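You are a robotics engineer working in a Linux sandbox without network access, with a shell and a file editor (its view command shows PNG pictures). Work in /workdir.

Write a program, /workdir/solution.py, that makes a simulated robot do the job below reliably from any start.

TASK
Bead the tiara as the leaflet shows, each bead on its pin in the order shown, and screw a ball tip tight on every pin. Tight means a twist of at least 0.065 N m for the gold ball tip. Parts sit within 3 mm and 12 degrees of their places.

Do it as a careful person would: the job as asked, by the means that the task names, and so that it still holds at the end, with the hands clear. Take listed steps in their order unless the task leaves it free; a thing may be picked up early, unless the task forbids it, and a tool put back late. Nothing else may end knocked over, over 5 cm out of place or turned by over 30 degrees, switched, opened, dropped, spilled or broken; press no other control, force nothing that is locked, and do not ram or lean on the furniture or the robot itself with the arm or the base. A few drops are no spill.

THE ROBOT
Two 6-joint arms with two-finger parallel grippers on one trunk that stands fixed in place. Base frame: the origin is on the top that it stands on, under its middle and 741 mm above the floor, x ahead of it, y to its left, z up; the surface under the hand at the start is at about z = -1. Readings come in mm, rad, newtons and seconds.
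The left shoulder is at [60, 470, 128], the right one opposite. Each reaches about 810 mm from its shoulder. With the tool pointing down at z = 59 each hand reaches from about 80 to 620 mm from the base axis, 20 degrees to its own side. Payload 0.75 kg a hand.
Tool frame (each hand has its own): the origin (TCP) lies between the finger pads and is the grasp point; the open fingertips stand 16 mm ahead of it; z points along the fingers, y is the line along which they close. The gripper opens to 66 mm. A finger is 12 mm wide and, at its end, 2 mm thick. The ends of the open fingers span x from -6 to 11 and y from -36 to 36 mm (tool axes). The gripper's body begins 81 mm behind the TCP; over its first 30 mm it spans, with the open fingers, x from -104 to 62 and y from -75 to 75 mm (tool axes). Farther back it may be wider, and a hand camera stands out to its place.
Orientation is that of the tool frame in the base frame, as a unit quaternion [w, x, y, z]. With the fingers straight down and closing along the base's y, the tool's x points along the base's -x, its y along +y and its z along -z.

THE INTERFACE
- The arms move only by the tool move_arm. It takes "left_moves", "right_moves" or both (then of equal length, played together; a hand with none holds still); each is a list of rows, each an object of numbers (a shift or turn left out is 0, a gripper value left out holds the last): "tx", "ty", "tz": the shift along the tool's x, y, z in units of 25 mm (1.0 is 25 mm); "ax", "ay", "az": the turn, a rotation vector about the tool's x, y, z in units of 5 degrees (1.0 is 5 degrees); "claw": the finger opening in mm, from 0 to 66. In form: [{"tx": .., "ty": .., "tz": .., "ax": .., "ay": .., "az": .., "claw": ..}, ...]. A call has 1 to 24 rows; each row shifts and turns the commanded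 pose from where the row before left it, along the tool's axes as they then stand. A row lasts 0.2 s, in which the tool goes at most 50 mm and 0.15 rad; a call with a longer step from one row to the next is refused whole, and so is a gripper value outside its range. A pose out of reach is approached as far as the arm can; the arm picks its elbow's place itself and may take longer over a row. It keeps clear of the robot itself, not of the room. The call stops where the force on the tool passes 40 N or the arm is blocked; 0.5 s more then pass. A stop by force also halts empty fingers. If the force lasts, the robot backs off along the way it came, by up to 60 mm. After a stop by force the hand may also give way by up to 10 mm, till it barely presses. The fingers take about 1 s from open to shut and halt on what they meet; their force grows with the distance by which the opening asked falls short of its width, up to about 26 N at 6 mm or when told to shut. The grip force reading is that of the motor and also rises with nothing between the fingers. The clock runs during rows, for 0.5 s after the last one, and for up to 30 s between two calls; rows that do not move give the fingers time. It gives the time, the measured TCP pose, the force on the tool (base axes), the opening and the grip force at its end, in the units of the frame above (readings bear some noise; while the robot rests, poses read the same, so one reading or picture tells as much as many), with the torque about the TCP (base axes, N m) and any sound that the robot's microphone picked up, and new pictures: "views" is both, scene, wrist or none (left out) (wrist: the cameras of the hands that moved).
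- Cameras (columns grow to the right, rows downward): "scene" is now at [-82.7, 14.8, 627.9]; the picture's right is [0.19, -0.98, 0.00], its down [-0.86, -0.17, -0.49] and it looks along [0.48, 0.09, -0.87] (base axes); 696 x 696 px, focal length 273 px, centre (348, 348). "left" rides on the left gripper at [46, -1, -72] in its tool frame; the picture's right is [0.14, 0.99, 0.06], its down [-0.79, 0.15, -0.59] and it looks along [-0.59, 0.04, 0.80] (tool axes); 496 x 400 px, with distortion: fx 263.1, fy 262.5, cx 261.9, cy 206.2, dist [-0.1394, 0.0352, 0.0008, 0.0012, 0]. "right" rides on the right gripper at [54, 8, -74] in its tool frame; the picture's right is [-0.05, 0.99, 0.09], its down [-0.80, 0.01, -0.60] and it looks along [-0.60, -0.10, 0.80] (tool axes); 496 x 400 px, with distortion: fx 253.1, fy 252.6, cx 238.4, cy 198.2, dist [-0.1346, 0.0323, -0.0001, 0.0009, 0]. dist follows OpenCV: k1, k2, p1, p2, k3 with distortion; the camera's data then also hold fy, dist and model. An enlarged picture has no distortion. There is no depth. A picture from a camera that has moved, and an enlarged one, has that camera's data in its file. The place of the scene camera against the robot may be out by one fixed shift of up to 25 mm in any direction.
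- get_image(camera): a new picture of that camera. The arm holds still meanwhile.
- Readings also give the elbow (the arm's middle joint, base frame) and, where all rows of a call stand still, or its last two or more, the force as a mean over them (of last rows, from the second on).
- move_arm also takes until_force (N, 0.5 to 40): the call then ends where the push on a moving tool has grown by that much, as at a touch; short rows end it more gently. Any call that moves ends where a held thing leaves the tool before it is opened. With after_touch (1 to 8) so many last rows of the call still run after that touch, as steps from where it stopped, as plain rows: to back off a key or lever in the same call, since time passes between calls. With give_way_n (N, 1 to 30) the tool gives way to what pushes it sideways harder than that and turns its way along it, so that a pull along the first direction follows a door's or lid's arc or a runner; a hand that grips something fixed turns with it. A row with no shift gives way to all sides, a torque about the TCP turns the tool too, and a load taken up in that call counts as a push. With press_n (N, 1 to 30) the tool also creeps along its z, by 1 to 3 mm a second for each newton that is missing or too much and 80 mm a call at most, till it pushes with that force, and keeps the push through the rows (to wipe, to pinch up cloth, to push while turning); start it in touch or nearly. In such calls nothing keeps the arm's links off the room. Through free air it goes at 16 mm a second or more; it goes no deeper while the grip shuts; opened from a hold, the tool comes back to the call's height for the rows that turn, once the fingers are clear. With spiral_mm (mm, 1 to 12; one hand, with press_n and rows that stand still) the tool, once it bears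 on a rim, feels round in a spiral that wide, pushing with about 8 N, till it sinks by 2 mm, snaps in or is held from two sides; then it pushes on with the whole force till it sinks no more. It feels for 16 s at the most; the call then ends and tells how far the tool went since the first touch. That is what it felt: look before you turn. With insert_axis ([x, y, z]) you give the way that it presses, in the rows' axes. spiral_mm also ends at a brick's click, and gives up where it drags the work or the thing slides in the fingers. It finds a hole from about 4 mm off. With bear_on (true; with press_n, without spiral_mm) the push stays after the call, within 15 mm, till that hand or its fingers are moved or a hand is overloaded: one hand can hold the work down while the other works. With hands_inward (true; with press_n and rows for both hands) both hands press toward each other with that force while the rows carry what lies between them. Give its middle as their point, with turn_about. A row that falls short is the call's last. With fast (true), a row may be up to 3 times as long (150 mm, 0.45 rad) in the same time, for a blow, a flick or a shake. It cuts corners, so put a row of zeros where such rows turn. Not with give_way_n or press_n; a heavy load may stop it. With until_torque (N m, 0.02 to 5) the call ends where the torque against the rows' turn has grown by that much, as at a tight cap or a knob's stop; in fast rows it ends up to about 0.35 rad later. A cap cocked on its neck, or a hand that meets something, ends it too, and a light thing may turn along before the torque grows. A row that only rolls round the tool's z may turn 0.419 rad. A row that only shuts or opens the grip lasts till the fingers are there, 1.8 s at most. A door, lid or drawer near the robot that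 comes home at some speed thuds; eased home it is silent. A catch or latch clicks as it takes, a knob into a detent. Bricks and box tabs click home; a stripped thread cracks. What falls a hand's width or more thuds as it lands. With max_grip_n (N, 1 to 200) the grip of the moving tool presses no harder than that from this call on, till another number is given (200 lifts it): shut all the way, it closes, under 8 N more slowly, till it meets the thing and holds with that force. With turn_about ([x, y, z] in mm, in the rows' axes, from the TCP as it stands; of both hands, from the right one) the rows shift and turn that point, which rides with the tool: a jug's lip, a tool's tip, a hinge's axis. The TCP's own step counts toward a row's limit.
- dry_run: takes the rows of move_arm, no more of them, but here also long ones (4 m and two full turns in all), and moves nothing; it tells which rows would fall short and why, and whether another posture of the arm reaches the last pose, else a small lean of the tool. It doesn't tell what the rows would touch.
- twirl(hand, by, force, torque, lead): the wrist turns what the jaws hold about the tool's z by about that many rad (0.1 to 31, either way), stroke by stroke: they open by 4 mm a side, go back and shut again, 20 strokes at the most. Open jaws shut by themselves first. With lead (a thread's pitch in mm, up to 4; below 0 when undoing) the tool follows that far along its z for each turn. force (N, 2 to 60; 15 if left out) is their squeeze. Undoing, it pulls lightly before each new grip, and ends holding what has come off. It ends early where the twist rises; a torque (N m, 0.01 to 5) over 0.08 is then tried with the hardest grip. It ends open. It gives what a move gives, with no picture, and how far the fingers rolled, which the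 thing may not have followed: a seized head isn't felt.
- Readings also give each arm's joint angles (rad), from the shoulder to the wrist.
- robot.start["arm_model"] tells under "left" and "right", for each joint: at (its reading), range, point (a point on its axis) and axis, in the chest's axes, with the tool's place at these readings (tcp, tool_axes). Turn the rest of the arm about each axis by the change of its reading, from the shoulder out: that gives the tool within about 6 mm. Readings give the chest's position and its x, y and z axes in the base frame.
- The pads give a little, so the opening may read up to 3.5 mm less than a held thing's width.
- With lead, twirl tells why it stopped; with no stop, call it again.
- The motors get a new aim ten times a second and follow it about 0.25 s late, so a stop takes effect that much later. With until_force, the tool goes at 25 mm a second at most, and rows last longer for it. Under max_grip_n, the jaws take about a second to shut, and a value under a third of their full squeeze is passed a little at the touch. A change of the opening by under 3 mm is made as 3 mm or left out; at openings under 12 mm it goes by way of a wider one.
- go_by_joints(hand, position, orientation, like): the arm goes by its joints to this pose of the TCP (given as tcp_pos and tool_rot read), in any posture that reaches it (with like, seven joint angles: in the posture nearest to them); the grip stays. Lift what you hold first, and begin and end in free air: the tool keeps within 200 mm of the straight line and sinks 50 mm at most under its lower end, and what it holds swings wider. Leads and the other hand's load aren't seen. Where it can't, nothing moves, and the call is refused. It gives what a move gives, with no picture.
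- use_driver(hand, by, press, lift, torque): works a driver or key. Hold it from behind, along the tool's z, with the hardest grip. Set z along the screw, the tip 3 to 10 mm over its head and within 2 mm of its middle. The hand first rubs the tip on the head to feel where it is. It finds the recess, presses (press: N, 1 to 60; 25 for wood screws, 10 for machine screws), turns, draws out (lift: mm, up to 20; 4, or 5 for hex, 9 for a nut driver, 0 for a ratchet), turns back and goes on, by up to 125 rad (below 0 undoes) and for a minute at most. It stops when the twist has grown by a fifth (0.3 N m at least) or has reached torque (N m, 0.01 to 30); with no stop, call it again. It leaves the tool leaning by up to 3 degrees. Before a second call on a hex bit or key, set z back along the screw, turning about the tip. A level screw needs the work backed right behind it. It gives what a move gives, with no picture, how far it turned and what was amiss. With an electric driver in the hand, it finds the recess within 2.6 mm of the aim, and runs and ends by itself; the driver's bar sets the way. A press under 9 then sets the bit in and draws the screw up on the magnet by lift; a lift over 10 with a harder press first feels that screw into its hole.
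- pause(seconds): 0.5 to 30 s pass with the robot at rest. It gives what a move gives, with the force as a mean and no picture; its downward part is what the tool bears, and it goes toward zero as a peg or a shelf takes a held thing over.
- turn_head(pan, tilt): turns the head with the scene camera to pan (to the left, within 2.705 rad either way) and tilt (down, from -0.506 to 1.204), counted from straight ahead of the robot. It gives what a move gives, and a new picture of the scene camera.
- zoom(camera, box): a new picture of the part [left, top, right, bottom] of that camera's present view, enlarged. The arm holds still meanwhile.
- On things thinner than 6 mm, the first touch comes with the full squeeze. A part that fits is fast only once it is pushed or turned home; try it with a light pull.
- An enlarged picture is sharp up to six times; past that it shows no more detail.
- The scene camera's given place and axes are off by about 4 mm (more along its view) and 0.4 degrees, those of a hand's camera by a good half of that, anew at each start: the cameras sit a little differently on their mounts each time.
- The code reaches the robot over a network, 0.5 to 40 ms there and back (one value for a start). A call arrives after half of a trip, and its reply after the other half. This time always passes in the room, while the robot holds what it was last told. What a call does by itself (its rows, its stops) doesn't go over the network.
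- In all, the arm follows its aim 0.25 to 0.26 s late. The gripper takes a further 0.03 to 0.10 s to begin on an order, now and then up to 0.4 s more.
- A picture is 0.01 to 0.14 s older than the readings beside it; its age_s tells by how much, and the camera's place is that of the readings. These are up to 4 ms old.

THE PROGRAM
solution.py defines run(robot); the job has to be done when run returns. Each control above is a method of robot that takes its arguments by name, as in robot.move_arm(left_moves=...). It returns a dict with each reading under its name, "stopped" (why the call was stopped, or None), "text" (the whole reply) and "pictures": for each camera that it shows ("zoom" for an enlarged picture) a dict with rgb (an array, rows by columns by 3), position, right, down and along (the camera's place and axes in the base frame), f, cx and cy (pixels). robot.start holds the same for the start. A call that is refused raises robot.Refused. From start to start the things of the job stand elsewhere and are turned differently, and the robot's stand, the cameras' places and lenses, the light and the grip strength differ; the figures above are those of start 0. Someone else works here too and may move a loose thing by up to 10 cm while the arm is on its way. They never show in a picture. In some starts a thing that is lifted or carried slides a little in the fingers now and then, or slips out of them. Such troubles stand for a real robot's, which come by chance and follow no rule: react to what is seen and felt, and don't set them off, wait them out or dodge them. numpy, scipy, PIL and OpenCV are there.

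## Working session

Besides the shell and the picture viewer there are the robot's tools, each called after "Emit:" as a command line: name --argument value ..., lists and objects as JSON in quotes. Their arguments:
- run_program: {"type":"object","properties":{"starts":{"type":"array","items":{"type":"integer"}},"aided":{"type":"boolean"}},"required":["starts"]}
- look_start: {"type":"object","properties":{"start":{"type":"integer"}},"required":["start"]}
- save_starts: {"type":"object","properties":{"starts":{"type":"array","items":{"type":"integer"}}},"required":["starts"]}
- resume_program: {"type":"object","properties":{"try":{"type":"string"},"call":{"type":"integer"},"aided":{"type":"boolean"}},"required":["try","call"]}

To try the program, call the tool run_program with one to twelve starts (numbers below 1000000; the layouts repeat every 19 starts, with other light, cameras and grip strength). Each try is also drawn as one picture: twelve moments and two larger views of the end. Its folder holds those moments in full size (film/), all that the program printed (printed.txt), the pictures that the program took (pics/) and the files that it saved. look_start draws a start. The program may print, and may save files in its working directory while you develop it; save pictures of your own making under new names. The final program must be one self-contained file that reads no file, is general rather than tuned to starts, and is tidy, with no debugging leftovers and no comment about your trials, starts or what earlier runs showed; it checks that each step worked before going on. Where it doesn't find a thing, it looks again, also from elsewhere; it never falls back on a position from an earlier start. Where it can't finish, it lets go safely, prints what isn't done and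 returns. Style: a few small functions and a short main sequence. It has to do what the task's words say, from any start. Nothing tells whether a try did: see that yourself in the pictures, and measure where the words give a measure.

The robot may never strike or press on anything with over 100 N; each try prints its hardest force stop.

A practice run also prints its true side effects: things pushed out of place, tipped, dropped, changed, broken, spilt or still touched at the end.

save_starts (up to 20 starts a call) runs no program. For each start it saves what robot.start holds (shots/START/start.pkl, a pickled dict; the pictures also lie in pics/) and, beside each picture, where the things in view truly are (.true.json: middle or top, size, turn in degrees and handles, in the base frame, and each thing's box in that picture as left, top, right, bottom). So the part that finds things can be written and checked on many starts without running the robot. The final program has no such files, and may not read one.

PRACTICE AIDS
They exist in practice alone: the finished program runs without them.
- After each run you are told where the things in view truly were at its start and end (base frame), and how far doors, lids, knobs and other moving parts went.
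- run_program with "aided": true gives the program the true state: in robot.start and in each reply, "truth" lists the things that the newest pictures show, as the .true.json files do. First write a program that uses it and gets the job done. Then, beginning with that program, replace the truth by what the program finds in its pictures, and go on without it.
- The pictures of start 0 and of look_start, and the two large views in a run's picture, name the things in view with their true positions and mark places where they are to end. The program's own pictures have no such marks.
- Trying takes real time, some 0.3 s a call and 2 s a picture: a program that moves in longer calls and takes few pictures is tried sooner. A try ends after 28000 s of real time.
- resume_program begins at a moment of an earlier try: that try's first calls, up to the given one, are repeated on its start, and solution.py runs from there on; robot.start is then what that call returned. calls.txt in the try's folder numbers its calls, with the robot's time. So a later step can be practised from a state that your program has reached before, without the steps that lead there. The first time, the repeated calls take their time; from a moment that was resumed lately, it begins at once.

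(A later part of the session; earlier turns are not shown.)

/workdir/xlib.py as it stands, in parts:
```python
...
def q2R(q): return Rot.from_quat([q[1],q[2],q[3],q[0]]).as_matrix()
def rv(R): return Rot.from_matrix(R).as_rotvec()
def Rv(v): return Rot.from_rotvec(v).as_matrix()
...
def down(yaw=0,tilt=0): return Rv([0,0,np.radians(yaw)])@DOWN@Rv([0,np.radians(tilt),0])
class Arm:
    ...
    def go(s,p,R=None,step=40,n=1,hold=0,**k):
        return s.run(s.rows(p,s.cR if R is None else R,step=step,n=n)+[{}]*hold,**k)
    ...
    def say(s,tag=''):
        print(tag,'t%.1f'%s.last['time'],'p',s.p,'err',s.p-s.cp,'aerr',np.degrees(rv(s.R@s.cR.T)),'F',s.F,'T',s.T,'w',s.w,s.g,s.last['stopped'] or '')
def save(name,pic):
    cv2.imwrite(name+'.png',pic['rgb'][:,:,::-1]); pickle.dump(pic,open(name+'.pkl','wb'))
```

```bash
cd /workdir; d=$(ls -d runs/* | tail -1); cat $d/printed.txt | cut -c1-400
```

```text
 t0.0 p [320.6 147.3 226.5] err [0. 0. 0.] aerr [0. 0. 0.] F [ 0.4 -0.2  0.1] T [-0.01  0.02 -0.02] w 66.0 0.0 
a t0.9 p [298.7 121.  260.4] err [-1.3  1.   0.4] aerr [ 0.    0.   -0.11] F [-2.9  3.4 -2.5] T [-0.1  -0.03 -0.01] w 66.0 0.2 
time: 0.9
left_tcp_pos: [298.7, 121.0, 260.4]
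left_tool_rot: [0.0, 0.001, 1.0, 0.0]
left_contact_force: [-2.9, 3.4, -2.5]
left_torque: [-0.1, -0.03, -0.01]
left_gripper_width: 66.0
left_grip_force: 0.2
left_joint angles: [0.97, 0.234, 0.0, 1.155, 0.002, 1.752, 0.969]
left_elbow: [132.2, 365.0, 406.2]
right_tcp_pos: [269.6, -102.3, 274.2]
right_tool_rot: [-0.004, -0.002, 1.0, -0.005]
right_contact_force: [-0.3, 1.2, 2.0]
right_torque: [-0.05, 0.01, -0.01]
right_gripper_width: 66.0
right_grip_force: 0.0
right_joint angles: [1.052, 0.26, 0.0, 1.07, 0.002, 1.826, 1.047]
right_elbow: [127.0, -353.0, 403.0]
left joints allow a turn about the tool's z of: [4.014, -2.094]
chest position: [0.0, -0.2, 128.0]
chest axes: [[1.0, 0.0, 0.0], [0.0, 1.0, 0.0], [0.0, 0.0, 1.0]]
head pan, tilt: [0.19, 1.059]
dict_keys(['stopped', 'text', 'time', 'left_tcp_pos', 'left_tool_rot', 'left_contact_force', 'left_torque', 'left_gripper_width', 'left_grip_force', 'left_joint angles', 'left_elbow', 'right_tcp_pos', 'right_tool_rot', 'right_contact_force', 'right_torque', 'right_gripper_width', 'right_grip_force', 'right_joint angles', 'right_elbow', "left joints allow a turn about the tool's z of", 'chest posit
still t1.7 p [298.8 120.8 260.8] err [-1.2  0.8  0.8] aerr [-0.11  0.   -0.11] F [-2.7  4.1 -3.1] T [-0.06 -0.06 -0.06] w 66.0 0.0 
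still t3.2 p [298.8 120.8 260.8] err [-1.2  0.8  0.8] aerr [-0.11  0.   -0.11] F [-2.4  4.5 -3.4] T [-0.08 -0.04 -0.01] w 66.0 0.0 
b t4.3 p [269.7  58.8 175.8] err [-0.3 -1.2  5.8] aerr [-0.46 -0.23  0.  ] F [0.5 0.  1.1] T [0.08 0.06 0.02] w 66.0 0.0 
wall 3.3560407161712646
step0 1 t5.1 p [270.1  58.  174.4] err [-0.9 -2.   4.4] aerr [-0.46 -0.23  0.  ] F [-0.7  0.5  1.9] T [0.07 0.08 0.  ] w 66.0 0.1 
step0 1 t5.8 p [270.4  58.2 174.4] err [-1.6 -1.8  4.4] aerr [-0.46 -0.23  0.  ] F [-0.7  0.6  0.2] T [0.02 0.07 0.03] w 66.0 0.1 
step0 1 t6.6 p [270.3  58.4 173.3] err [-2.7 -1.6  3.3] aerr [-0.34 -0.11  0.  ] F [-0.9  1.6  0.2] T [-0.03 -0.01 -0.03] w 66.0 0.0 
step0 1 t7.3 p [271.5  58.8 172.9] err [-2.5 -1.2  2.9] aerr [-0.23 -0.11  0.11] F [-1.3  3.  -2. ] T [-0.1   0.    0.03] w 66.0 0.1 
step0 1 t8.0 p [273.   59.5 172.4] err [-2.  -0.5  2.4] aerr [-0.23 -0.11  0.11] F [-1.5  1.5 -0.4] T [-0.01  0.01  0.03] w 66.0 0.1 
step0 1 t8.7 p [272.8  59.6 171.2] err [-3.2 -0.4  1.2] aerr [0.   0.   0.11] F [-1.4  4.3 -0.6] T [-0.12 -0.03 -0.05] w 66.0 0.1 
step0 -1 t9.5 p [272.8  59.6 171.2] err [-2.2 -0.4  1.2] aerr [0.   0.   0.11] F [ 0.1  1.2 -0.6] T [-0.02  0.02  0.03] w 66.0 0.0 
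step0 -1 t10.2 p [272.8  59.6 171.2] err [-1.2 -0.4  1.2] aerr [0.   0.   0.11] F [-0.2  1.5  0.6] T [-0.04 -0.01 -0.04] w 66.0 0.1 
step0 -1 t10.9 p [272.8  59.6 171.2] err [-0.2 -0.4  1.2] aerr [0.   0.   0.11] F [0.1 0.2 0.6] T [0.01 0.01 0.03] w 66.0 0.1 
step0 -1 t11.6 p [272.9  59.4 171.2] err [ 0.9 -0.6  1.2] aerr [-0.11  0.    0.11] F [ 0.5 -1.4  1.2] T [ 0.07  0.05 -0.02] w 66.0 0.0 
step0 -1 t12.4 p [272.9  59.4 171.2] err [ 1.9 -0.6  1.2] aerr [-0.11  0.    0.23] F [ 0.2 -1.   1.5] T [ 0.06  0.08 -0.02] w 66.0 0.1 
step0 -1 t13.1 p [271.7  59.8 169.5] err [ 1.7 -0.2 -0.5] aerr [0.11 0.11 0.23] F [ 1.  -1.9  1.1] T [ 0.08  0.07 -0.02] w 66.0 0.2 
step0 -1 t13.8 p [270.6  59.8 168.4] err [ 1.6 -0.2 -1.6] aerr [0.23 0.11 0.11] F [ 1.1 -2.6  1.2] T [0.04 0.07 0.03] w 66.0 0.1 
step0 -1 t14.5 p [269.4  59.1 168.5] err [ 1.4 -0.9 -1.5] aerr [0.23 0.11 0.11] F [ 2.  -2.6  0.2] T [0.04 0.09 0.02] w 66.0 0.0 
step1 1 t15.3 p [268.9  60.  166.2] err [ 0.9 -1.  -3.8] aerr [0.46 0.23 0.11] F [ 1.8 -4.   0.6] T [0.08 0.08 0.02] w 66.0 0.1 
step1 1 t16.0 p [268.4  60.7 164.2] err [ 0.4 -1.3 -5.8] aerr [0.69 0.34 0.11] F [ 2.4 -4.2  0.5] T [ 0.09  0.07 -0.01] w 66.0 0.1 
step1 1 t16.7 p [268.   61.3 163.1] err [ 0.  -1.7 -6.9] aerr [0.8  0.34 0.11] F [ 2.7 -4.8  1.2] T [ 0.08  0.08 -0.01] w 66.0 0.0 
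step1 1 t17.4 p [267.9  61.6 163.2] err [-0.1 -2.4 -6.8] aerr [0.8  0.34 0.11] F [ 2.7 -5.8  0.7] T [0.02 0.04 0.02] w 66.0 0.0 
step1 1 t18.2 p [267.5  62.8 163.4] err [-0.5 -2.2 -6.6] aerr [0.8  0.34 0.11] F [ 2.4 -5.3  0.3] T [0.06 0.06 0.  ] w 66.0 0.1 
step1 1 t18.9 p [266.7  63.9 163. ] err [-1.3 -2.1 -7. ] aerr [0.8  0.34 0.  ] F [ 2.4 -5.5  0.8] T [0.09 0.07 0.04] w 66.0 0.0 
step1 -1 t19.6 p [266.6  64.  163. ] err [-1.4 -1.  -7. ] aerr [0.92 0.34 0.  ] F [ 0.1 -0.9 -0.7] T [-0.02  0.01  0.01] w 66.0 0.1 
step1 -1 t20.3 p [266.6  63.9 163.2] err [-1.4 -0.1 -6.8] aerr [0.8  0.34 0.  ] F [-0.7  1.8 -2.8] T [-0.08  0.   -0.02] w 66.0 0.1 
step1 -1 t21.1 p [267.2  63.  165.3] err [-0.8  0.  -4.7] aerr [0.57 0.34 0.  ] F [-1.1  1.3 -1.6] T [-0.14  0.    0.01] w 66.0 0.1 
step1 -1 t21.8 p [267.6  62.5 166.5] err [-0.4  0.5 -3.5] aerr [0.46 0.23 0.  ] F [-1.6  1.8 -1.9] T [-0.11 -0.01  0.  ] w 66.0 0.1 
step1 -1 t22.5 p [267.7  62.1 167. ] err [-0.3  1.1 -3. ] aerr [0.46 0.23 0.  ] F [-1.5  2.9 -1.9] T [-0.09 -0.01  0.04] w 66.0 0.1 
step1 -1 t23.2 p [268.1  61.4 168.8] err [ 0.1  1.4 -1.2] aerr [0.23 0.11 0.  ] F [-0.8  3.2 -1.5] T [-0.09 -0.03  0.02] w 66.0 0.0 
step1 -1 t24.0 p [268.4  60.2 170.9] err [0.4 1.2 0.9] aerr [0.   0.   0.11] F [-1.8  4.1 -1.4] T [-0.12 -0.01  0.02] w 66.0 0.0 
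step1 -1 t24.7 p [268.8  59.4 170.9] err [0.8 1.4 0.9] aerr [0.   0.   0.11] F [-1.7  4.3 -1.3] T [-0.1   0.01  0.  ] w 66.0 0.0 
step2 1 t25.4 p [268.9  59.2 171.9] err [0.9 1.2 0.9] aerr [0.   0.   0.11] F [-1.6  4.7 -1.2] T [-0.09  0.    0.01] w 66.0 0.1 
step2 1 t26.1 p [268.8  59.6 171.9] err [ 0.8  1.6 -0.1] aerr [0.11 0.   0.11] F [-1.8  3.1 -1.8] T [-0.07 -0.05  0.01] w 66.0 0.1 
step2 1 t26.9 p [268.6  59.3 173.2] err [0.6 1.3 0.2] aerr [0.   0.   0.11] F [-2.8  4.5 -1.1] T [-0.11 -0.02 -0.01] w 66.0 0.0 
step2 1 t27.6 p [268.9  59.3 174.5] err [0.9 1.3 0.5] aerr [0.   0.   0.11] F [-3.   4.2 -1.2] T [-0.07  0.    0.01] w 66.0 0.1 
step2 1 t28.3 p [268.8  59.  175.1] err [0.8 1.  0.1] aerr [0.   0.   0.11] F [-1.1  2.9 -0.2] T [-0.09 -0.02 -0.02] w 66.0 0.0 
step2 1 t29.0 p [268.5  59.5 175.4] err [ 0.5  1.5 -0.6] aerr [0.11 0.11 0.11] F [-1.4  3.2 -1.5] T [-0.06  0.03  0.01] w 66.0 0.0 
step2 -1 t29.8 p [268.5  59.5 175.4] err [0.5 1.5 0.4] aerr [0.11 0.11 0.11] F [-1.8  4.  -2.3] T [-0.06  0.   -0.04] w 66.0 0.0 
step2 -1 t30.5 p [268.7  59.2 175.4] err [0.7 1.2 1.4] aerr [0.11 0.   0.11] F [-1.6  1.1 -0.4] T [0.07 0.08 0.02] w 66.0 0.0 
step2 -1 t31.2 p [268.7  59.2 175.4] err [0.7 1.2 2.4] aerr [0.11 0.   0.11] F [-1.6  2.3 -0.2] T [ 0.08  0.11 -0.04] w 66.0 0.1 
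step2 -1 t31.9 p [268.9  58.8 175.4] err [0.9 0.8 3.4] aerr [-0.11  0.    0.11] F [-0.5  2.   1. ] T [0.1  0.08 0.01] w 66.0 0.1 
step2 -1 t32.7 p [269.2  58.1 175.9] err [1.2 0.1 4.9] aerr [-0.34 -0.11  0.11] F [ 0.7 -0.7  1.2] T [0.09 0.06 0.01] w 66.0 0.0 
step2 -1 t33.4 p [269.5  58.  175.1] err [1.5 0.  5.1] aerr [-0.34 -0.11  0.11] F [-0.3  0.7  0.4] T [0.08 0.04 0.03] w 66.0 0.0 
step2 -1 t34.1 p [269.5  57.5 173.5] err [ 1.5 -0.5  4.5] aerr [-0.34 -0.23  0.11] F [ 0.4 -0.1  1. ] T [0.05 0.05 0.  ] w 66.0 0.1 
step2 -1 t34.8 p [269.2  57.3 173.2] err [ 1.2 -0.7  5.2] aerr [-0.34 -0.23  0.11] F [ 1.2 -1.4  2.6] T [0.08 0.05 0.03] w 66.0 0.1 
wall 22.442057371139526
shut t36.4 p [269.1  57.  173.1] err [ 1.1 -1.   5.1] aerr [-0.34 -0.34  0.23] F [0.  0.5 0.1] T [-0.01 -0.05 -0.02] w 0.0 18.0 
wall 24.8688645362854
```

```bash
cd /workdir/runs/003_start0; python3 -c "
import cv2,numpy as np
r=lambda n:cv2.imread(n+'.png')
print(r('z').shape)
a=np.hstack([r('w'),r('w2')]); b=np.hstack([r('z'),r('zs')])
o=np.zeros((a.shape[0]+b.shape[0],max(a.shape[1],b.shape[1]),3),np.uint8); o[:400,:a.shape[1]]=a;o[400:,:b.shape[1]]=b
cv2.imwrite('../../pics/a.png',o)
" 2>&1 | tail -3; cat pics/*zoom.json
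```

```text
           ~~~~~~~~~~~~~~~^^^^^^^^^^^^^^^^^^^^^^^^^^^^^^^^^^^^^^^
ValueError: all the input array dimensions except for the concatenation axis must match exactly, but along dimension 0, the array at index 0 has size 394 and the array at index 1 has size 696
(394, 496, 3)
{"position": [222.5, 57.4, 245.6], "right": [-0.1413, 0.9878, -0.0657], "down": [0.7919, 0.1526, 0.5913], "along": [0.594, 0.0316, -0.8038], "f": 307.4, "cx": 265.5, "cy": 276.1, "age_s": 0.098}{"position": [-82.7, 14.8, 627.9], "right": [0.189, -0.982, 0.0], "down": [-0.856, -0.1648, -0.4899], "along": [0.4811, 0.0926, -0.8718], "f": 758.8, "cx": 412.0, "cy": 551.2, "age_s": 0.111}
```

```bash
cd /workdir; cat > mont.py <<'E'
import cv2,numpy as np,sys,glob,os
def mont(files,out='/workdir/pics/a.png',cols=3,w=496,label=True):
    ims=[]
    for f in files:
        im=cv2.imread(f) if isinstance(f,str) else f
        im=cv2.resize(im,(w,int(im.shape[0]*w/im.shape[1])),interpolation=cv2.INTER_AREA)
        if label and isinstance(f,str): cv2.putText(im,os.path.basename(f)[:-4],(3,14),0,.45,(0,255,255),1)
        ims.append(im)
    rows=[]
    for i in range(0,len(ims),cols):
        r=ims[i:i+cols]; h=max(x.shape[0] for x in r); o=np.zeros((h,w*min(cols,len(ims)),3),np.uint8)
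        for j,x in enumerate(r): o[:x.shape[0],j*w:j*w+w]=x
        rows.append(o)
    cv2.imwrite(out,np.vstack(rows))
if __name__=='__main__':
    mont(sys.argv[3:],cols=int(sys.argv[1]),w=int(sys.argv[2]))
E
python3 mont.py 2 600 runs/003_start0/{w,w2,z,zs}.png
```

```text
(no output)
```

View /workdir/pics/a.png

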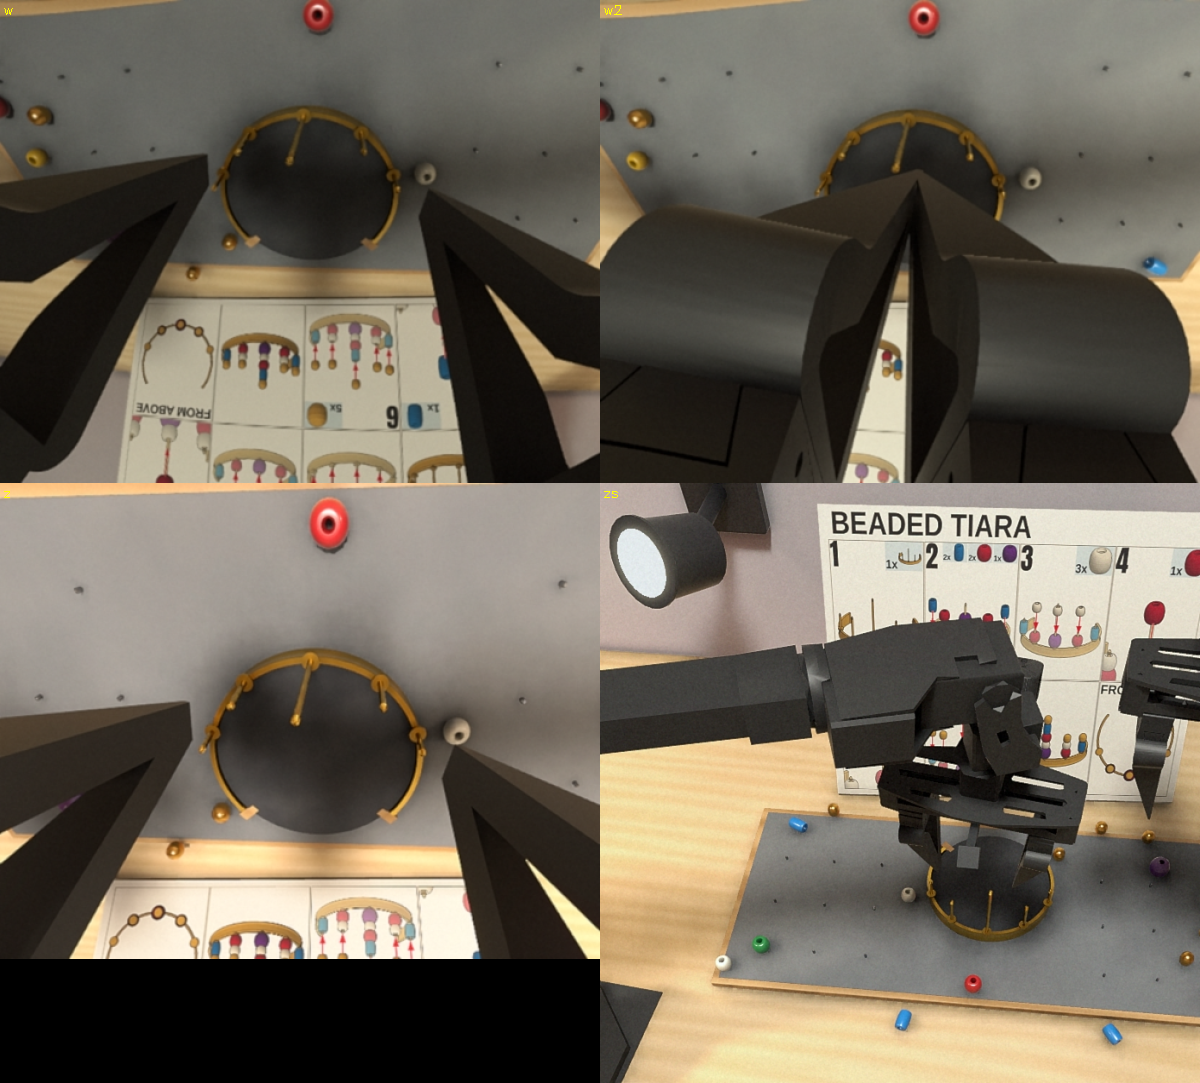

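```bash
cd /workdir; cat >> xlib.py <<'E'
J6=[0,1,3,4,5,6]
class Kin:
    def __init__(s,start,side):
        m=start['arm_model'][side]
        s.at=np.array(m['at'])[J6]; s.pt=np.array(m['point'])[J6]+[0,0,128.]; ax=np.array(m['axis'])[J6]; s.ax=ax/np.linalg.norm(ax,axis=1)[:,None]
        s.tcp=np.array(m['tcp'])+[0,0,128.]; s.R0=Rot.from_matrix(np.array(m['tool_axes']).T).as_matrix(); s.lim=np.array(m['range'])[J6]
    def fk(s,q,jac=False):
        R=np.eye(3); t=np.zeros(3); A=[];P=[]
        for i in range(6):
            A.append(R@s.ax[i]); P.append(R@s.pt[i]+t)
            Ri=Rv(s.ax[i]*(q[i]-s.at[i])); t=t+R@(s.pt[i]-Ri@s.pt[i]); R=R@Ri
        p=R@s.tcp+t; R=R@s.R0
        if jac:
            A=np.array(A);P=np.array(P)
            return p,R,np.vstack([np.cross(A,p-P).T,A.T])
        return p,R
    def ik(s,p,R,q):
        q=np.array(q,float)
        for i in range(50):
            p0,R0,J=s.fk(q,True); e=np.r_[p-p0,rv(R@R0.T)]
            d=np.linalg.lstsq(J,e,rcond=None)[0]; q+=d*min(1,.3/max(abs(d).max(),1e-9))
            if abs(d).max()<1e-7:break
        return q
E
cat > e2.py <<'E'
def run(robot):
    rng=np.random.default_rng(0); log=[]
    for side,sg in(('left',1),('right',-1)):
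        A=Arm(robot,side); K=Kin(robot.start,side); home=A.p.copy()
        for P in ([300,sg*60,170],[200,sg*260,120]):
            A.go(P,down(0))
            c=K.ik(A.cp,A.cR,A.q[J6]); c0=c.copy()
            for i in range(24):
                c=c0+rng.normal(size=6)*(.03 if i<12 else .012)
                A.go(*K.fk(c),n=1+(i%2)); q1=A.q[J6].copy()
                if i%3==0: A.run([{}]*3)
                log.append(dict(side=side,c=c.copy(),q=A.q[J6].copy(),q1=q1,p=A.p,R=A.R,F=A.F,T=A.T))
        A.go([300,sg*300,250],down(0))
    pickle.dump((log,robot.start['arm_model']),open('log.pkl','wb'))
E
cat xlib.py e2.py > solution.py
```

```text
(no output)
```

Emit:
run_program --starts '[0,1]'

```text
start 0: the program ran to its end; ended at 126 s after 134 calls; force stops 0; side effects: none; picture: runs/004_start0/film.png
truly, at the start (base frame, mm): large purple bead middle [419.0, -142.0, 20.0], turned -102.0 degrees; white bead middle [57.0, 62.0, 6.0], turned 97.0 degrees; red bead middle [259.0, -202.0, 18.0], turned -107.0 degrees; long blue bead middle [401.0, 284.0, 17.0], turned -77.0 degrees; red bead middle [230.0, 42.0, 18.0], turned -126.0 degrees; white bead middle [327.0, 133.0, 17.0], turned -171.0 degrees; red bead middle [298.0, -212.0, 18.0], turned -147.0 degrees; white bead middle [205.0, 304.0, 17.0], turned -139.0 degrees; long blue bead middle [207.0, -105.0, 5.0], turned -49.0 degrees; long blue bead middle [182.0, 106.0, 6.0], turned -7.0 degrees; gold ball tip middle [304.0, -175.0, 18.0], turned -179.0 degrees; gold ball tip middle [466.0, -72.0, 18.0], turned 76.0 degrees; gold ball tip middle [417.0, -26.0, 18.0], turned -106.0 degrees; gold ball tip middle [463.0, -128.0, 18.0], turned 53.0 degrees; gold ball tip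 middle [432.0, 249.0, 18.0], turned -116.0 degrees; tiara band middle [342.0, 43.0, 56.0], turned -84.0 degrees
truly, at the end (base frame, mm): large purple bead middle [419.0, -142.0, 20.0], turned -102.0 degrees; white bead middle [57.0, 62.0, 6.0], turned 97.0 degrees; red bead middle [259.0, -202.0, 18.0], turned -107.0 degrees; long blue bead middle [401.0, 284.0, 17.0], turned -77.0 degrees; red bead middle [230.0, 42.0, 18.0], turned -126.0 degrees; white bead middle [327.0, 133.0, 17.0], turned -171.0 degrees; red bead middle [298.0, -212.0, 18.0], turned -147.0 degrees; white bead middle [205.0, 304.0, 17.0], turned -139.0 degrees; long blue bead middle [207.0, -105.0, 5.0], turned -49.0 degrees; long blue bead middle [182.0, 106.0, 6.0], turned -7.0 degrees; gold ball tip middle [304.0, -175.0, 18.0], turned -179.0 degrees; gold ball tip middle [417.0, -26.0, 18.0], turned -106.0 degrees; gold ball tip middle [432.0, 249.0, 18.0], turned -116.0 degrees; green bead middle [234.0, 272.0, 18.0], turned -84.0 degrees; yellow bead middle [341.0, -196.0, 17.0], turned -84.0 degrees; tiara band middle [342.0, 43.0, 56.0], turned -84.0 degrees

start 1: the program ran to its end; ended at 125 s after 134 calls; force stops 0; side effects: none; picture: runs/004_start1/film.png
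truly, at the start (base frame, mm): large purple bead middle [165.0, -76.0, 0.0], turned 35.0 degrees; white bead middle [201.0, 278.0, 8.0], turned 62.0 degrees; red bead middle [339.0, -224.0, -1.0], turned 33.0 degrees; long blue bead middle [336.0, 237.0, 8.0], turned 61.0 degrees; red bead middle [174.0, 24.0, -1.0], turned 167.0 degrees; white bead middle [361.0, 179.0, 8.0], turned 135.0 degrees; red bead middle [373.0, -147.0, 9.0], turned 104.0 degrees; white bead middle [264.0, 381.0, -3.0], turned -177.0 degrees; long blue bead middle [191.0, 216.0, 8.0], turned -5.0 degrees; long blue bead middle [220.0, -70.0, 8.0], turned -90.0 degrees; gold ball tip middle [190.0, -215.0, -3.0], turned -40.0 degrees; gold ball tip middle [148.0, 207.0, -2.0], turned 13.0 degrees; gold ball tip middle [426.0, 33.0, -2.0], turned 114.0 degrees; yellow bead middle [302.0, -126.0, 8.0], turned -84.0 degrees; tiara band middle [300.0, 101.0, 45.0], turned -84.0 degrees; tiara bead board middle [292.0, 100.0, 2.0], turned -84.0 degrees
truly, at the end (base frame, mm): large purple bead middle [165.0, -76.0, 0.0], turned 35.0 degrees; white bead middle [201.0, 278.0, 8.0], turned 62.0 degrees; red bead middle [339.0, -224.0, -1.0], turned 33.0 degrees; long blue bead middle [336.0, 237.0, 8.0], turned 61.0 degrees; red bead middle [174.0, 24.0, -1.0], turned 167.0 degrees; white bead middle [361.0, 179.0, 8.0], turned 135.0 degrees; red bead middle [373.0, -147.0, 9.0], turned 104.0 degrees; white bead middle [264.0, 381.0, -3.0], turned -177.0 degrees; long blue bead middle [191.0, 216.0, 8.0], turned -5.0 degrees; long blue bead middle [220.0, -70.0, 8.0], turned -90.0 degrees; gold ball tip middle [190.0, -215.0, -3.0], turned -40.0 degrees; gold ball tip middle [148.0, 207.0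, -2.0], turned 13.0 degrees; gold ball tip middle [426.0, 33.0, -2.0], turned 114.0 degrees; green bead middle [195.0, 316.0, 9.0], turned -84.0 degrees; yellow bead middle [302.0, -126.0, 8.0], turned -84.0 degrees; tiara band middle [300.0, 101.0, 45.0], turned -84.0 degrees
```

```bash
cd /workdir; cat > an2.py <<'E'
from xlib import *
import glob
np.set_printoptions(precision=1)
for d in sorted(glob.glob('runs/*/log.pkl'))[-2:]:
    log,m=pickle.load(open(d,'rb'))
    for side in('left','right'):
        K=Kin({'arm_model':m},side); L=[l for l in log if l['side']==side]
        print(d,side,'fk err',np.abs([K.fk(l['q'])[0]-l['p'] for l in L]).max(0))
        for a in (0,24):
            M=L[a:a+24]; q=np.array([l['q'] for l in M]); c=np.array([l['c'] for l in M]); q1=np.array([l['q1'] for l in M])
            dq=np.diff(q,axis=0); e=(c-q)[1:]*1e3
            print(' +',np.array([e[dq[:,j]>.003,j].mean() for j in range(6)]),np.array([e[dq[:,j]>.003,j].std() for j in range(6)]),' -',np.array([e[dq[:,j]<-.003,j].mean() for j in range(6)]),np.array([e[dq[:,j]<-.003,j].std() for j in range(6)]),'settle',abs(q-q1).max(0)*1e3)
for i in range(23): print(dq[i]*1e3,e[i])
E
python3 an2.py
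```

```text
runs/004_start0/log.pkl left fk err [0.7 0.6 0.8]
 + [ 0.8  5.7  9.1  5.   1.5 -1.1] [1.4 3.9 2.2 1.4 3.4 2. ]  - [ -1.5 -20.4  -5.6  -2.3  -2.6  -4.8] [1.7 1.5 5.6 2.1 5.4 2.5] settle [2. 2. 2. 5. 3. 3.]
 + [ 4.4 12.8  1.   4.6  9.4  1.8] [2.4 0.9 4.6 3.2 1.8 3.6]  - [ -3.1  -4.5 -12.3  -2.3   3.3  -3.8] [1.8 2.1 1.6 1.8 2.4 2.6] settle [2. 2. 6. 1. 4. 2.]
runs/004_start0/log.pkl right fk err [0.7 0.6 0.9]
 + [ 1.2  2.6 10.5  2.5  1.   2.4] [2.4 8.6 2.6 2.3 3.1 2.6]  - [ -0.8 -21.6  -4.9  -6.   -7.2  -3.6] [1.4 1.4 3.7 1.8 2.3 2.8] settle [1. 2. 2. 5. 4. 2.]
 + [ 1.3 11.4  4.4 -0.   6.1  2.4] [1.3 1.3 3.  3.3 3.5 2.8]  - [-3.3 -5.5 -9.4 -5.5 -1.3 -2.3] [1.  3.2 1.8 2.5 3.  3.3] settle [1. 2. 2. 0. 5. 2.]
runs/004_start1/log.pkl left fk err [0.7 0.5 0.8]
 + [ 0.9 -1.   6.9  8.2 -0.2 -0.9] [1.9 3.5 6.7 2.8 3.1 3. ]  - [-15.9 -27.6  -3.8   1.3  -6.4   3.1] [14.8  2.6  4.2  2.1  4.6 10.7] settle [2. 0. 1. 4. 4. 2.]
 + [ 1.4  5.9  4.9  9.5  8.5 -4. ] [2.7 3.5 1.4 2.4 3.4 4.7]  - [-4.8 -9.6 -9.   3.8  1.  -6.7] [2.  3.3 3.2 2.  2.7 3.5] settle [2. 2. 4. 2. 2. 5.]
runs/004_start1/log.pkl right fk err [0.6 0.5 0.7]
 + [-0.1  7.9  7.8  4.7  1.2  2.2] [1.5 2.1 2.5 3.4 4.2 3.1]  - [ -1.7 -17.7  -2.3  -1.9  -2.6  -4.4] [3.3 1.  0.6 2.  3.1 1.7] settle [0. 4. 4. 2. 6. 1.]
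 + [-0.4 12.8  4.2  3.1 10.  -1.5] [1.9 1.2 2.5 2.9 2.6 3.5]  - [ -4.7  -3.5 -12.6  -0.9   2.3  -5.8] [2.7 1.8 2.7 2.7 1.5 3.6] settle [0. 0. 2. 2. 2. 2.]
[-28. -21.  21.   3.  61.  12.] [-3.6 -0.8  2.2  1.6 10.7  3.2]
[ 28.  40. -19. -24.  -1. -47.] [  2.8  14.  -17.4  -3.    5.5 -10.3]
[-22.  -7.  20.  -5. -21. -33.] [ 1.4 -4.7  4.1 -4.3 -0.9 -1.6]
[-30.   5.  -8.  19. -30. -31.] [ -4.4  12.7 -15.8   3.4   0.7  -3.9]
[-5.  2. 17. -5.  5. 49.] [-4.1  9.9  1.8 -5.3 10.6  1.3]
[ 21. -31. -94. -44.  23.  59.] [ -2.6  -3.9 -11.4   3.    5.9  -8.3]
[  15.   36.   47.   14. -107.  -30.] [-3.8 12.5  5.   7.2  1.7 -9.9]
[  7.  11.   0.  16.  84. -50.] [ 0.7 12.4  2.2  1.6 13.5 -9. ]
[-28. -45.  52.  -4.   4.  35.] [-9.1 -5.9  5.4  2.8  6.9 -4.5]
[ 20. -11.   0. -52.  14.  14.] [-1.1 -4.8 -0.9 -1.9 10.2 -2.8]
[-41.  16.   0.  63. -37. -35.] [-6.8 10.3  3.6  5.4  2.9 -9.6]
[ 48.   0. -24.  -4.  51.   7.] [  0.1   3.1 -11.3   1.1  11.3  -3.3]
[-11.   0.  -9.  -3.  12.  -4.] [-7.2  1.2 -8.8 -2.8  6.2 -2.4]
[ 18.   8. -10.  -2.  -9.   4.] [  1.5  14.  -12.8  -0.9   3.7  -3.9]
[-27.  -8.  10.  -2.  11.   5.] [-3.6 -3.4  6.6 -3.4 10.6  3.7]
[  2.   3.   2.   4. -18.  19.] [ 2.1 13.9  3.3  3.2  2.7  3. ]
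[ 14.  -5. -10.   1. -10. -30.] [ -0.9  -1.  -13.2   2.2   2.9  -9.3]
[-10.   0.  13.   4.  17.  -3.] [-4.   4.9  8.2 -2.8  9.3 -0.5]
[ 1.  0.  0. -4.  0. 12.] [-1.9  3.   3.1 -0.8  9.3 -3.8]
[  0.   0. -12.   0.  -7. -17.] [  2.6   6.5 -10.2  -0.1   2.8  -3.6]
[ 9.  0.  0. -5.  0. 38.] [ 0.8 -2.9 -5.5 -1.8  8.3 -0.7]
[ -7.   0.  21.   5.   5. -21.] [-5.7  7.2  0.3  4.2 14.5 -3.5]
[  7.   0.   0. -15. -12.  19.] [-1.4  0.8 -3.3  0.7  4.3 -1.5]
```

```bash
cd /workdir; cat >> xlib.py <<'E'
def cam_of(start,side):
    pic=start['pictures'][side]; R=q2R(start[side+'_tool_rot']); p=np.array(start[side+'_tcp_pos'])
    return R.T@(pic['position']-p), R.T@np.array([pic['right'],pic['down'],pic['along']]).T
def proj(pic,P,dist=True):
    c=(np.atleast_2d(P)-pic['position'])@np.array([pic['right'],pic['down'],pic['along']]).T
    u=c[:,:2]/c[:,2:]
    if 'dist' in pic and dist:
        r2=(u**2).sum(1,keepdims=True); k=pic['dist']; u=u*(1+k[0]*r2+k[1]*r2**2)
    return u*[pic['f'],pic.get('fy',pic['f'])]+[pic['cx'],pic['cy']]
def hand_zoom(robot,A,cam,P,z):
    base=dict(robot.start['pictures'][A.side]); R=A.R@cam[1]
    base.update(position=A.p+A.R@cam[0],right=R[:,0],down=R[:,1],along=R[:,2])
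    u=proj(base,P)[0]; w,h=248/z,200/z
    u=np.clip(u,[w,h],[496-w,400-h])
    return robot.zoom(camera=A.side,box=[float(x) for x in (u[0]-w,u[1]-h,u[0]+w,u[1]+h)])['pictures']['zoom']
def view_pose(cam,P,R,dist,ang):
    d=np.array([-np.sin(np.radians(ang)),0,np.cos(np.radians(ang))])
    return np.array(P)-R@(cam[0]+dist*d)
E
cat > e3.py <<'E'
def run(robot):
    T=robot.start['truth']; tia=[t for t in T if t['name']=='tiara band'][0]; C=np.array(tia['centre'],float); C[2]=tia['foot_top_z'][0]+25
    arms={s:Arm(robot,s) for s in('left','right')}; log=[]
    for s,sg in(('left',1),('right',-1)):
        arms[s].go([arms[s].p[0],arms[s].p[1],300],down(0)); arms[s].go([300,sg*420,300],down(0))
    sc=robot.start['pictures']['scene']; u=proj(sc,C)[0]
    p=robot.zoom(camera='scene',box=[u[0]-58,u[1]-58,u[0]+58,u[1]+58])['pictures']['zoom']; save('scene6',p)
    for s,sg in(('left',1),('right',-1)):
        A=arms[s]; cam=cam_of(robot.start,s)
        for i,(yaw,tilt,dist) in enumerate([(0,0,230),(0,0,190),(0,-20,200),(0,20,200),(0,40,200),(-45*sg,0,200),(-90*sg,0,200),(-90*sg,25,200),(45*sg,0,200),(0,0,200)]):
            R=down(yaw,tilt); p=view_pose(cam,C,R,dist,20)
            A.go(p,R,hold=1)
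            pic=hand_zoom(robot,A,cam,C,1.6); pic.update(q=A.q[J6],p=A.p,R=A.R,side=s); save(f'{s}{i}',pic); A.say(f'{i}')
        A.go([300,sg*420,300],down(0))
    pickle.dump({k:v for k,v in robot.start.items()},open('start.pkl','wb'))
E
cat xlib.py e3.py > solution.py
```

```text
(no output)
```

Emit:
run_program --starts '[2]' --aided true

```text
start 2: the program ran to its end; ended at 54 s after 47 calls; force stops 0; side effects: none; picture: runs/005_start2/film.png
truly, at the start (base frame, mm): large purple bead middle [62.0, -97.0, 9.0], turned -174.0 degrees; white bead middle [27.0, 117.0, 6.0], turned -127.0 degrees; red bead middle [72.0, -165.0, 8.0], turned 4.0 degrees; long blue bead middle [147.0, -4.0, 18.0], turned -27.0 degrees; red bead middle [247.0, 85.0, 19.0], turned 115.0 degrees; white bead middle [349.0, 230.0, 17.0], turned 153.0 degrees; red bead middle [159.0, -296.0, 8.0], turned 158.0 degrees; white bead middle [266.0, 314.0, 6.0], turned 136.0 degrees; long blue bead middle [353.0, 148.0, 18.0], turned 43.0 degrees; long blue bead middle [218.0, -156.0, 18.0], turned 1.0 degrees; gold ball tip middle [185.0, -111.0, 18.0], turned 33.0 degrees; gold ball tip middle [89.0, 23.0, 7.0], turned -13.0 degrees; gold ball tip middle [298.0, 171.0, 18.0], turned 84.0 degrees; gold ball tip middle [341.0, -107.0, 6.0], turned 97.0 degrees; gold ball tip middle [195.0, 254.0, 18.0], turned -68.0 degrees; tiara band middle [230.0, -10.0, 57.0], turned -96.0 degrees
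truly, at the end (base frame, mm): large purple bead middle [62.0, -97.0, 9.0], turned -174.0 degrees; white bead middle [27.0, 117.0, 6.0], turned -127.0 degrees; red bead middle [69.0, -164.0, 8.0], turned 7.0 degrees; long blue bead middle [151.0, 17.0, 18.0], turned -27.0 degrees; red bead middle [249.0, 106.0, 19.0], turned 114.0 degrees; white bead middle [354.0, 249.0, 17.0], turned 152.0 degrees; red bead middle [159.0, -296.0, 8.0], turned 158.0 degrees; white bead middle [266.0, 314.0, 6.0], turned 136.0 degrees; long blue bead middle [360.0, 170.0, 18.0], turned 42.0 degrees; long blue bead middle [220.0, -134.0, 18.0], turned 0.0 degrees; gold ball tip middle [185.0, -89.0, 18.0], turned 32.0 degrees; gold ball tip middle [89.0, 23.0, 7.0], turned -13.0 degrees; gold ball tip middle [302.0, 191.0, 18.0], turned 83.0 degrees; gold ball tip middle [341.0, -107.0, 6.0], turned 97.0 degrees; gold ball tip middle [200.0, 276.0, 18.0], turned -69.0 degrees; green bead middle [176.0, 257.0, 19.0], turned -97.0 degrees
 -7.  106.9] err [ -0.91   3.4  -33.73] aerr [-0.11  0.    0.11] F [-0.5 -1.   2.1] T [0.11 0.04 0.02] w 66.0 0.1 
2 t11.3 p [171.2  -8.3  88.4] err [ -1.28   2.1  -48.01] aerr [ 1.43  0.42 -0.21] F [ 0.9 -6.2 -0.4] T [0.1  0.   0.03] w 66.0 0.0 
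3 t13.2 p [251.9  -7.8 110.8] err [  1.42   2.6  -39.09] aerr [ 0.45 -0.08 -0.08] F [-3.2  6.  -0.8] T [-0.06 -0.14  0.02] w 66.0 0.1 
4 t14.5 p [284.9  -7.4  95.6] err [ -3.29   3.   -40.42] aerr [ 0.98 -2.3   0.01] F [-0.9  1.3  1.2] T [ 0.06  0.01 -0.02] w 66.0 0.1 
5 t16.9 p [210.3   6.1 101.1] err [ -5.48   2.44 -48.92] aerr [ 1.51 -1.74 -0.28] F [ 2.  -7.  -0.1] T [ 0.08  0.08 -0.02] w 66.0 0.0 
6 t19.0 p [212.7   4.8 102.3] err [-16.9   -4.91 -47.72] aerr [ 0.16 -2.11  0.32] F [ -1.1 -12.2  -0.4] T [0.12 0.01 0.3 ] w 66.0 0.0 
7 t20.4 p [225.9 -24.2 107.4] err [ -3.7   16.12 -40.27] aerr [-5.95 -2.46 -0.13] F [-1.1  4.4 -0.1] T [-0.06 -0.03  0.  ] w 66.0 0.0 
8 t25.0 p [213.9  -7.9  96.9] err [ -2.44  16.32 -53.12] aerr [-5.09 -2.11 -0.14] F [ 1.9 -3.8 -0.8] T [0.03 0.02 0.03] w 66.0 0.1 
9 t27.1 p [207.5   5.4  97.1] err [ -2.79  15.8  -52.92] aerr [-4.93 -2.18  0.23] F [ 1.  -3.2 -0.6] T [0.   0.03 0.02] w 66.0 0.0 
0 t33.0 p [198.6 -18.8 180.3] err [ 1.   -1.94  1.19] aerr [-0.57 -0.11  0.34] F [-0.6 -4.1 -2.1] T [ 0.07 -0.01  0.03] w 66.0 0.2 
1 t33.9 p [213.4 -17.1 145.7] err [ 2.12 -0.24  4.18] aerr [ 0.   -0.34  0.11] F [-0.8  0.6  1.7] T [-0.12  0.08 -0.02] w 66.0 0.1 
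2 t35.3 p [171.9 -16.3 127.5] err [ 2.01  0.56 -8.91] aerr [-1.3  -0.28  0.12] F [-0.2  6.5  0.1] T [-0.12  0.04 -0.04] w 66.0 0.2 
3 t37.2 p [251.6 -20.2 148.6] err [ 3.1  -3.34 -2.96] aerr [-0.6  -0.42 -0.13] F [-3.2 -5.9 -1.7] T [ 0.05 -0.06 -0.04] w 66.0 0.2 
4 t38.6 p [289.8 -17.4 135.9] err [ 2.89 -0.54 -2.36] aerr [-0.22 -0.12  0.08] F [-3.9 -4.8 -1.5] T [ 0.04 -0.06 -0.06] w 66.0 0.1 
5 t41.0 p [219.8 -31.4 141.1] err [ 0.6  -0.9  -9.82] aerr [-1.52  0.36 -0.08] F [2.4 6.6 0.6] T [-0.07  0.04 -0.04] w 66.0 0.1 
6 t43.1 p [236.6 -34.7 145.9] err [-0.26 -2.56 -5.02] aerr [-0.97  0.    0.16] F [-1.4 -2.3 -1.2] T [ 0.04 -0.08 -0.02] w 66.0 0.0 
7 t44.6 p [236.3   5.4 148.2] err [ -0.56 -13.1   -1.31] aerr [ 6.12 -0.33 -0.01] F [-2.  -4.3 -1. ] T [0.11 0.   0.01] w 66.0 0.1 
8 t49.1 p [211.2 -11.7 139.3] err [  1.7  -12.5  -11.62] aerr [4.98 0.05 0.18] F [2.  5.6 0.2] T [-0.07  0.03  0.02] w 66.0 0.1 
9 t51.2 p [208.1 -28.9 137.5] err [  0.24 -12.04 -13.42] aerr [ 5.04 -0.11 -0.34] F [2.1 5.5 0.8] T [-0.06  0.07  0.  ] w 66.0 0.0
```

```bash
cd /workdir; d=$(ls -d runs/* | tail -1); python3 mont.py 4 400 $d/left?.png $d/right{0,4}.png
```

```text
(no output)
```

View /workdir/pics/a.png

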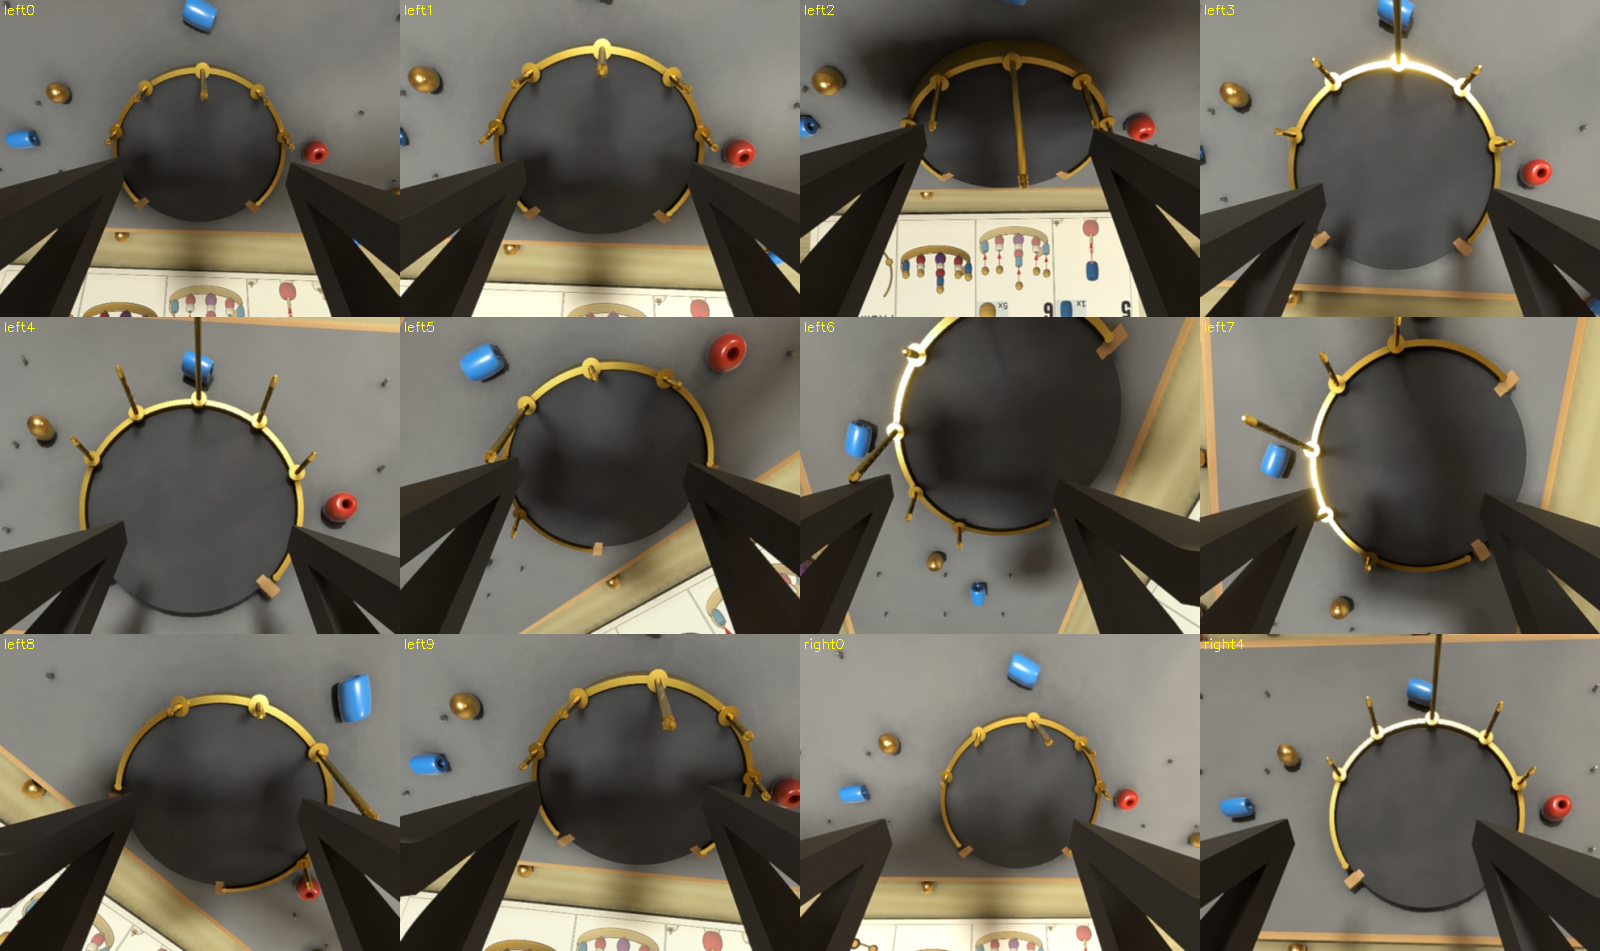

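```bash
cd /workdir; d=$(ls -d runs/* | tail -1); head -3 $d/printed.txt; head -12 $d/calls.txt; python3 - <<'E'
from xlib import *
st=pickle.load(open('runs/005_start2/start.pkl','rb'))
for s,sg in (('left',1),('right',-1)):
    K=Kin(st,s); q=K.at
    print(K.lim.T)
    for P in ([st[s+'_tcp_pos'][0],st[s+'_tcp_pos'][1],300],[300,sg*420,300],[300,sg*420,200],[200,0,180]):
        q=K.ik(P,down(0),q); print(P,q)
E
```

```text
0 t9.0 p [197.8  -8.2 140.4] err [ -2.23   2.2  -37.82] aerr [ 0.23  0.11 -0.23] F [-1.6  4.8 -1.4] T [-0.11  0.01  0.  ] w 66.0 0.2 
1 t9.9 p [212.8  -7.  106.9] err [ -0.91   3.4  -33.73] aerr [-0.11  0.    0.11] F [-0.5 -1.   2.1] T [0.11 0.04 0.02] w 66.0 0.1 
2 t11.3 p [171.2  -8.3  88.4] err [ -1.28   2.1  -48.01] aerr [ 1.43  0.42 -0.21] F [ 0.9 -6.2 -0.4] T [0.1  0.   0.03] w 66.0 0.0 
1 0.9 s move_arm
2 3.8 s move_arm
3 4.5 s move_arm
4 5.8 s move_arm
5 5.9 s zoom
6 9.0 s move_arm
7 9.0 s zoom
8 9.9 s move_arm
9 10.0 s zoom
10 11.3 s move_arm
11 11.3 s zoom
12 13.2 s move_arm
[[-3.05 -1.82  0.03 -3.05 -1.83 -3.05]
 [ 3.05  1.22  3.11  3.05  2.2   3.05]]
[287.3, 16.4, 300] [1.11 0.82 0.04 0.   2.28 1.11]
[300, 420, 300] [ 0.21  1.12 -1.29 -0.    3.31  0.2 ]
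[300, 420, 200] [ 0.21  1.45 -1.65 -0.    3.34  0.2 ]
[200, 0, 180] [ 1.28  1.32 -0.66  0.    2.48  1.28]
[[-3.05 -1.82  0.03 -3.05 -1.83 -3.05]
 [ 3.05  1.22  3.11  3.05  2.2   3.05]]
[312.3, -278.0, 300] [ 0.65 -0.12  1.46  0.    1.8   0.65]
[300, -420, 300] [ 0.21 -0.35  1.69  0.    1.81  0.2 ]
[300, -420, 200] [ 0.21 -0.37  2.04  0.    1.47  0.2 ]
[200, 0, 180] [1.28 0.48 1.05 0.   1.61 1.28]
```

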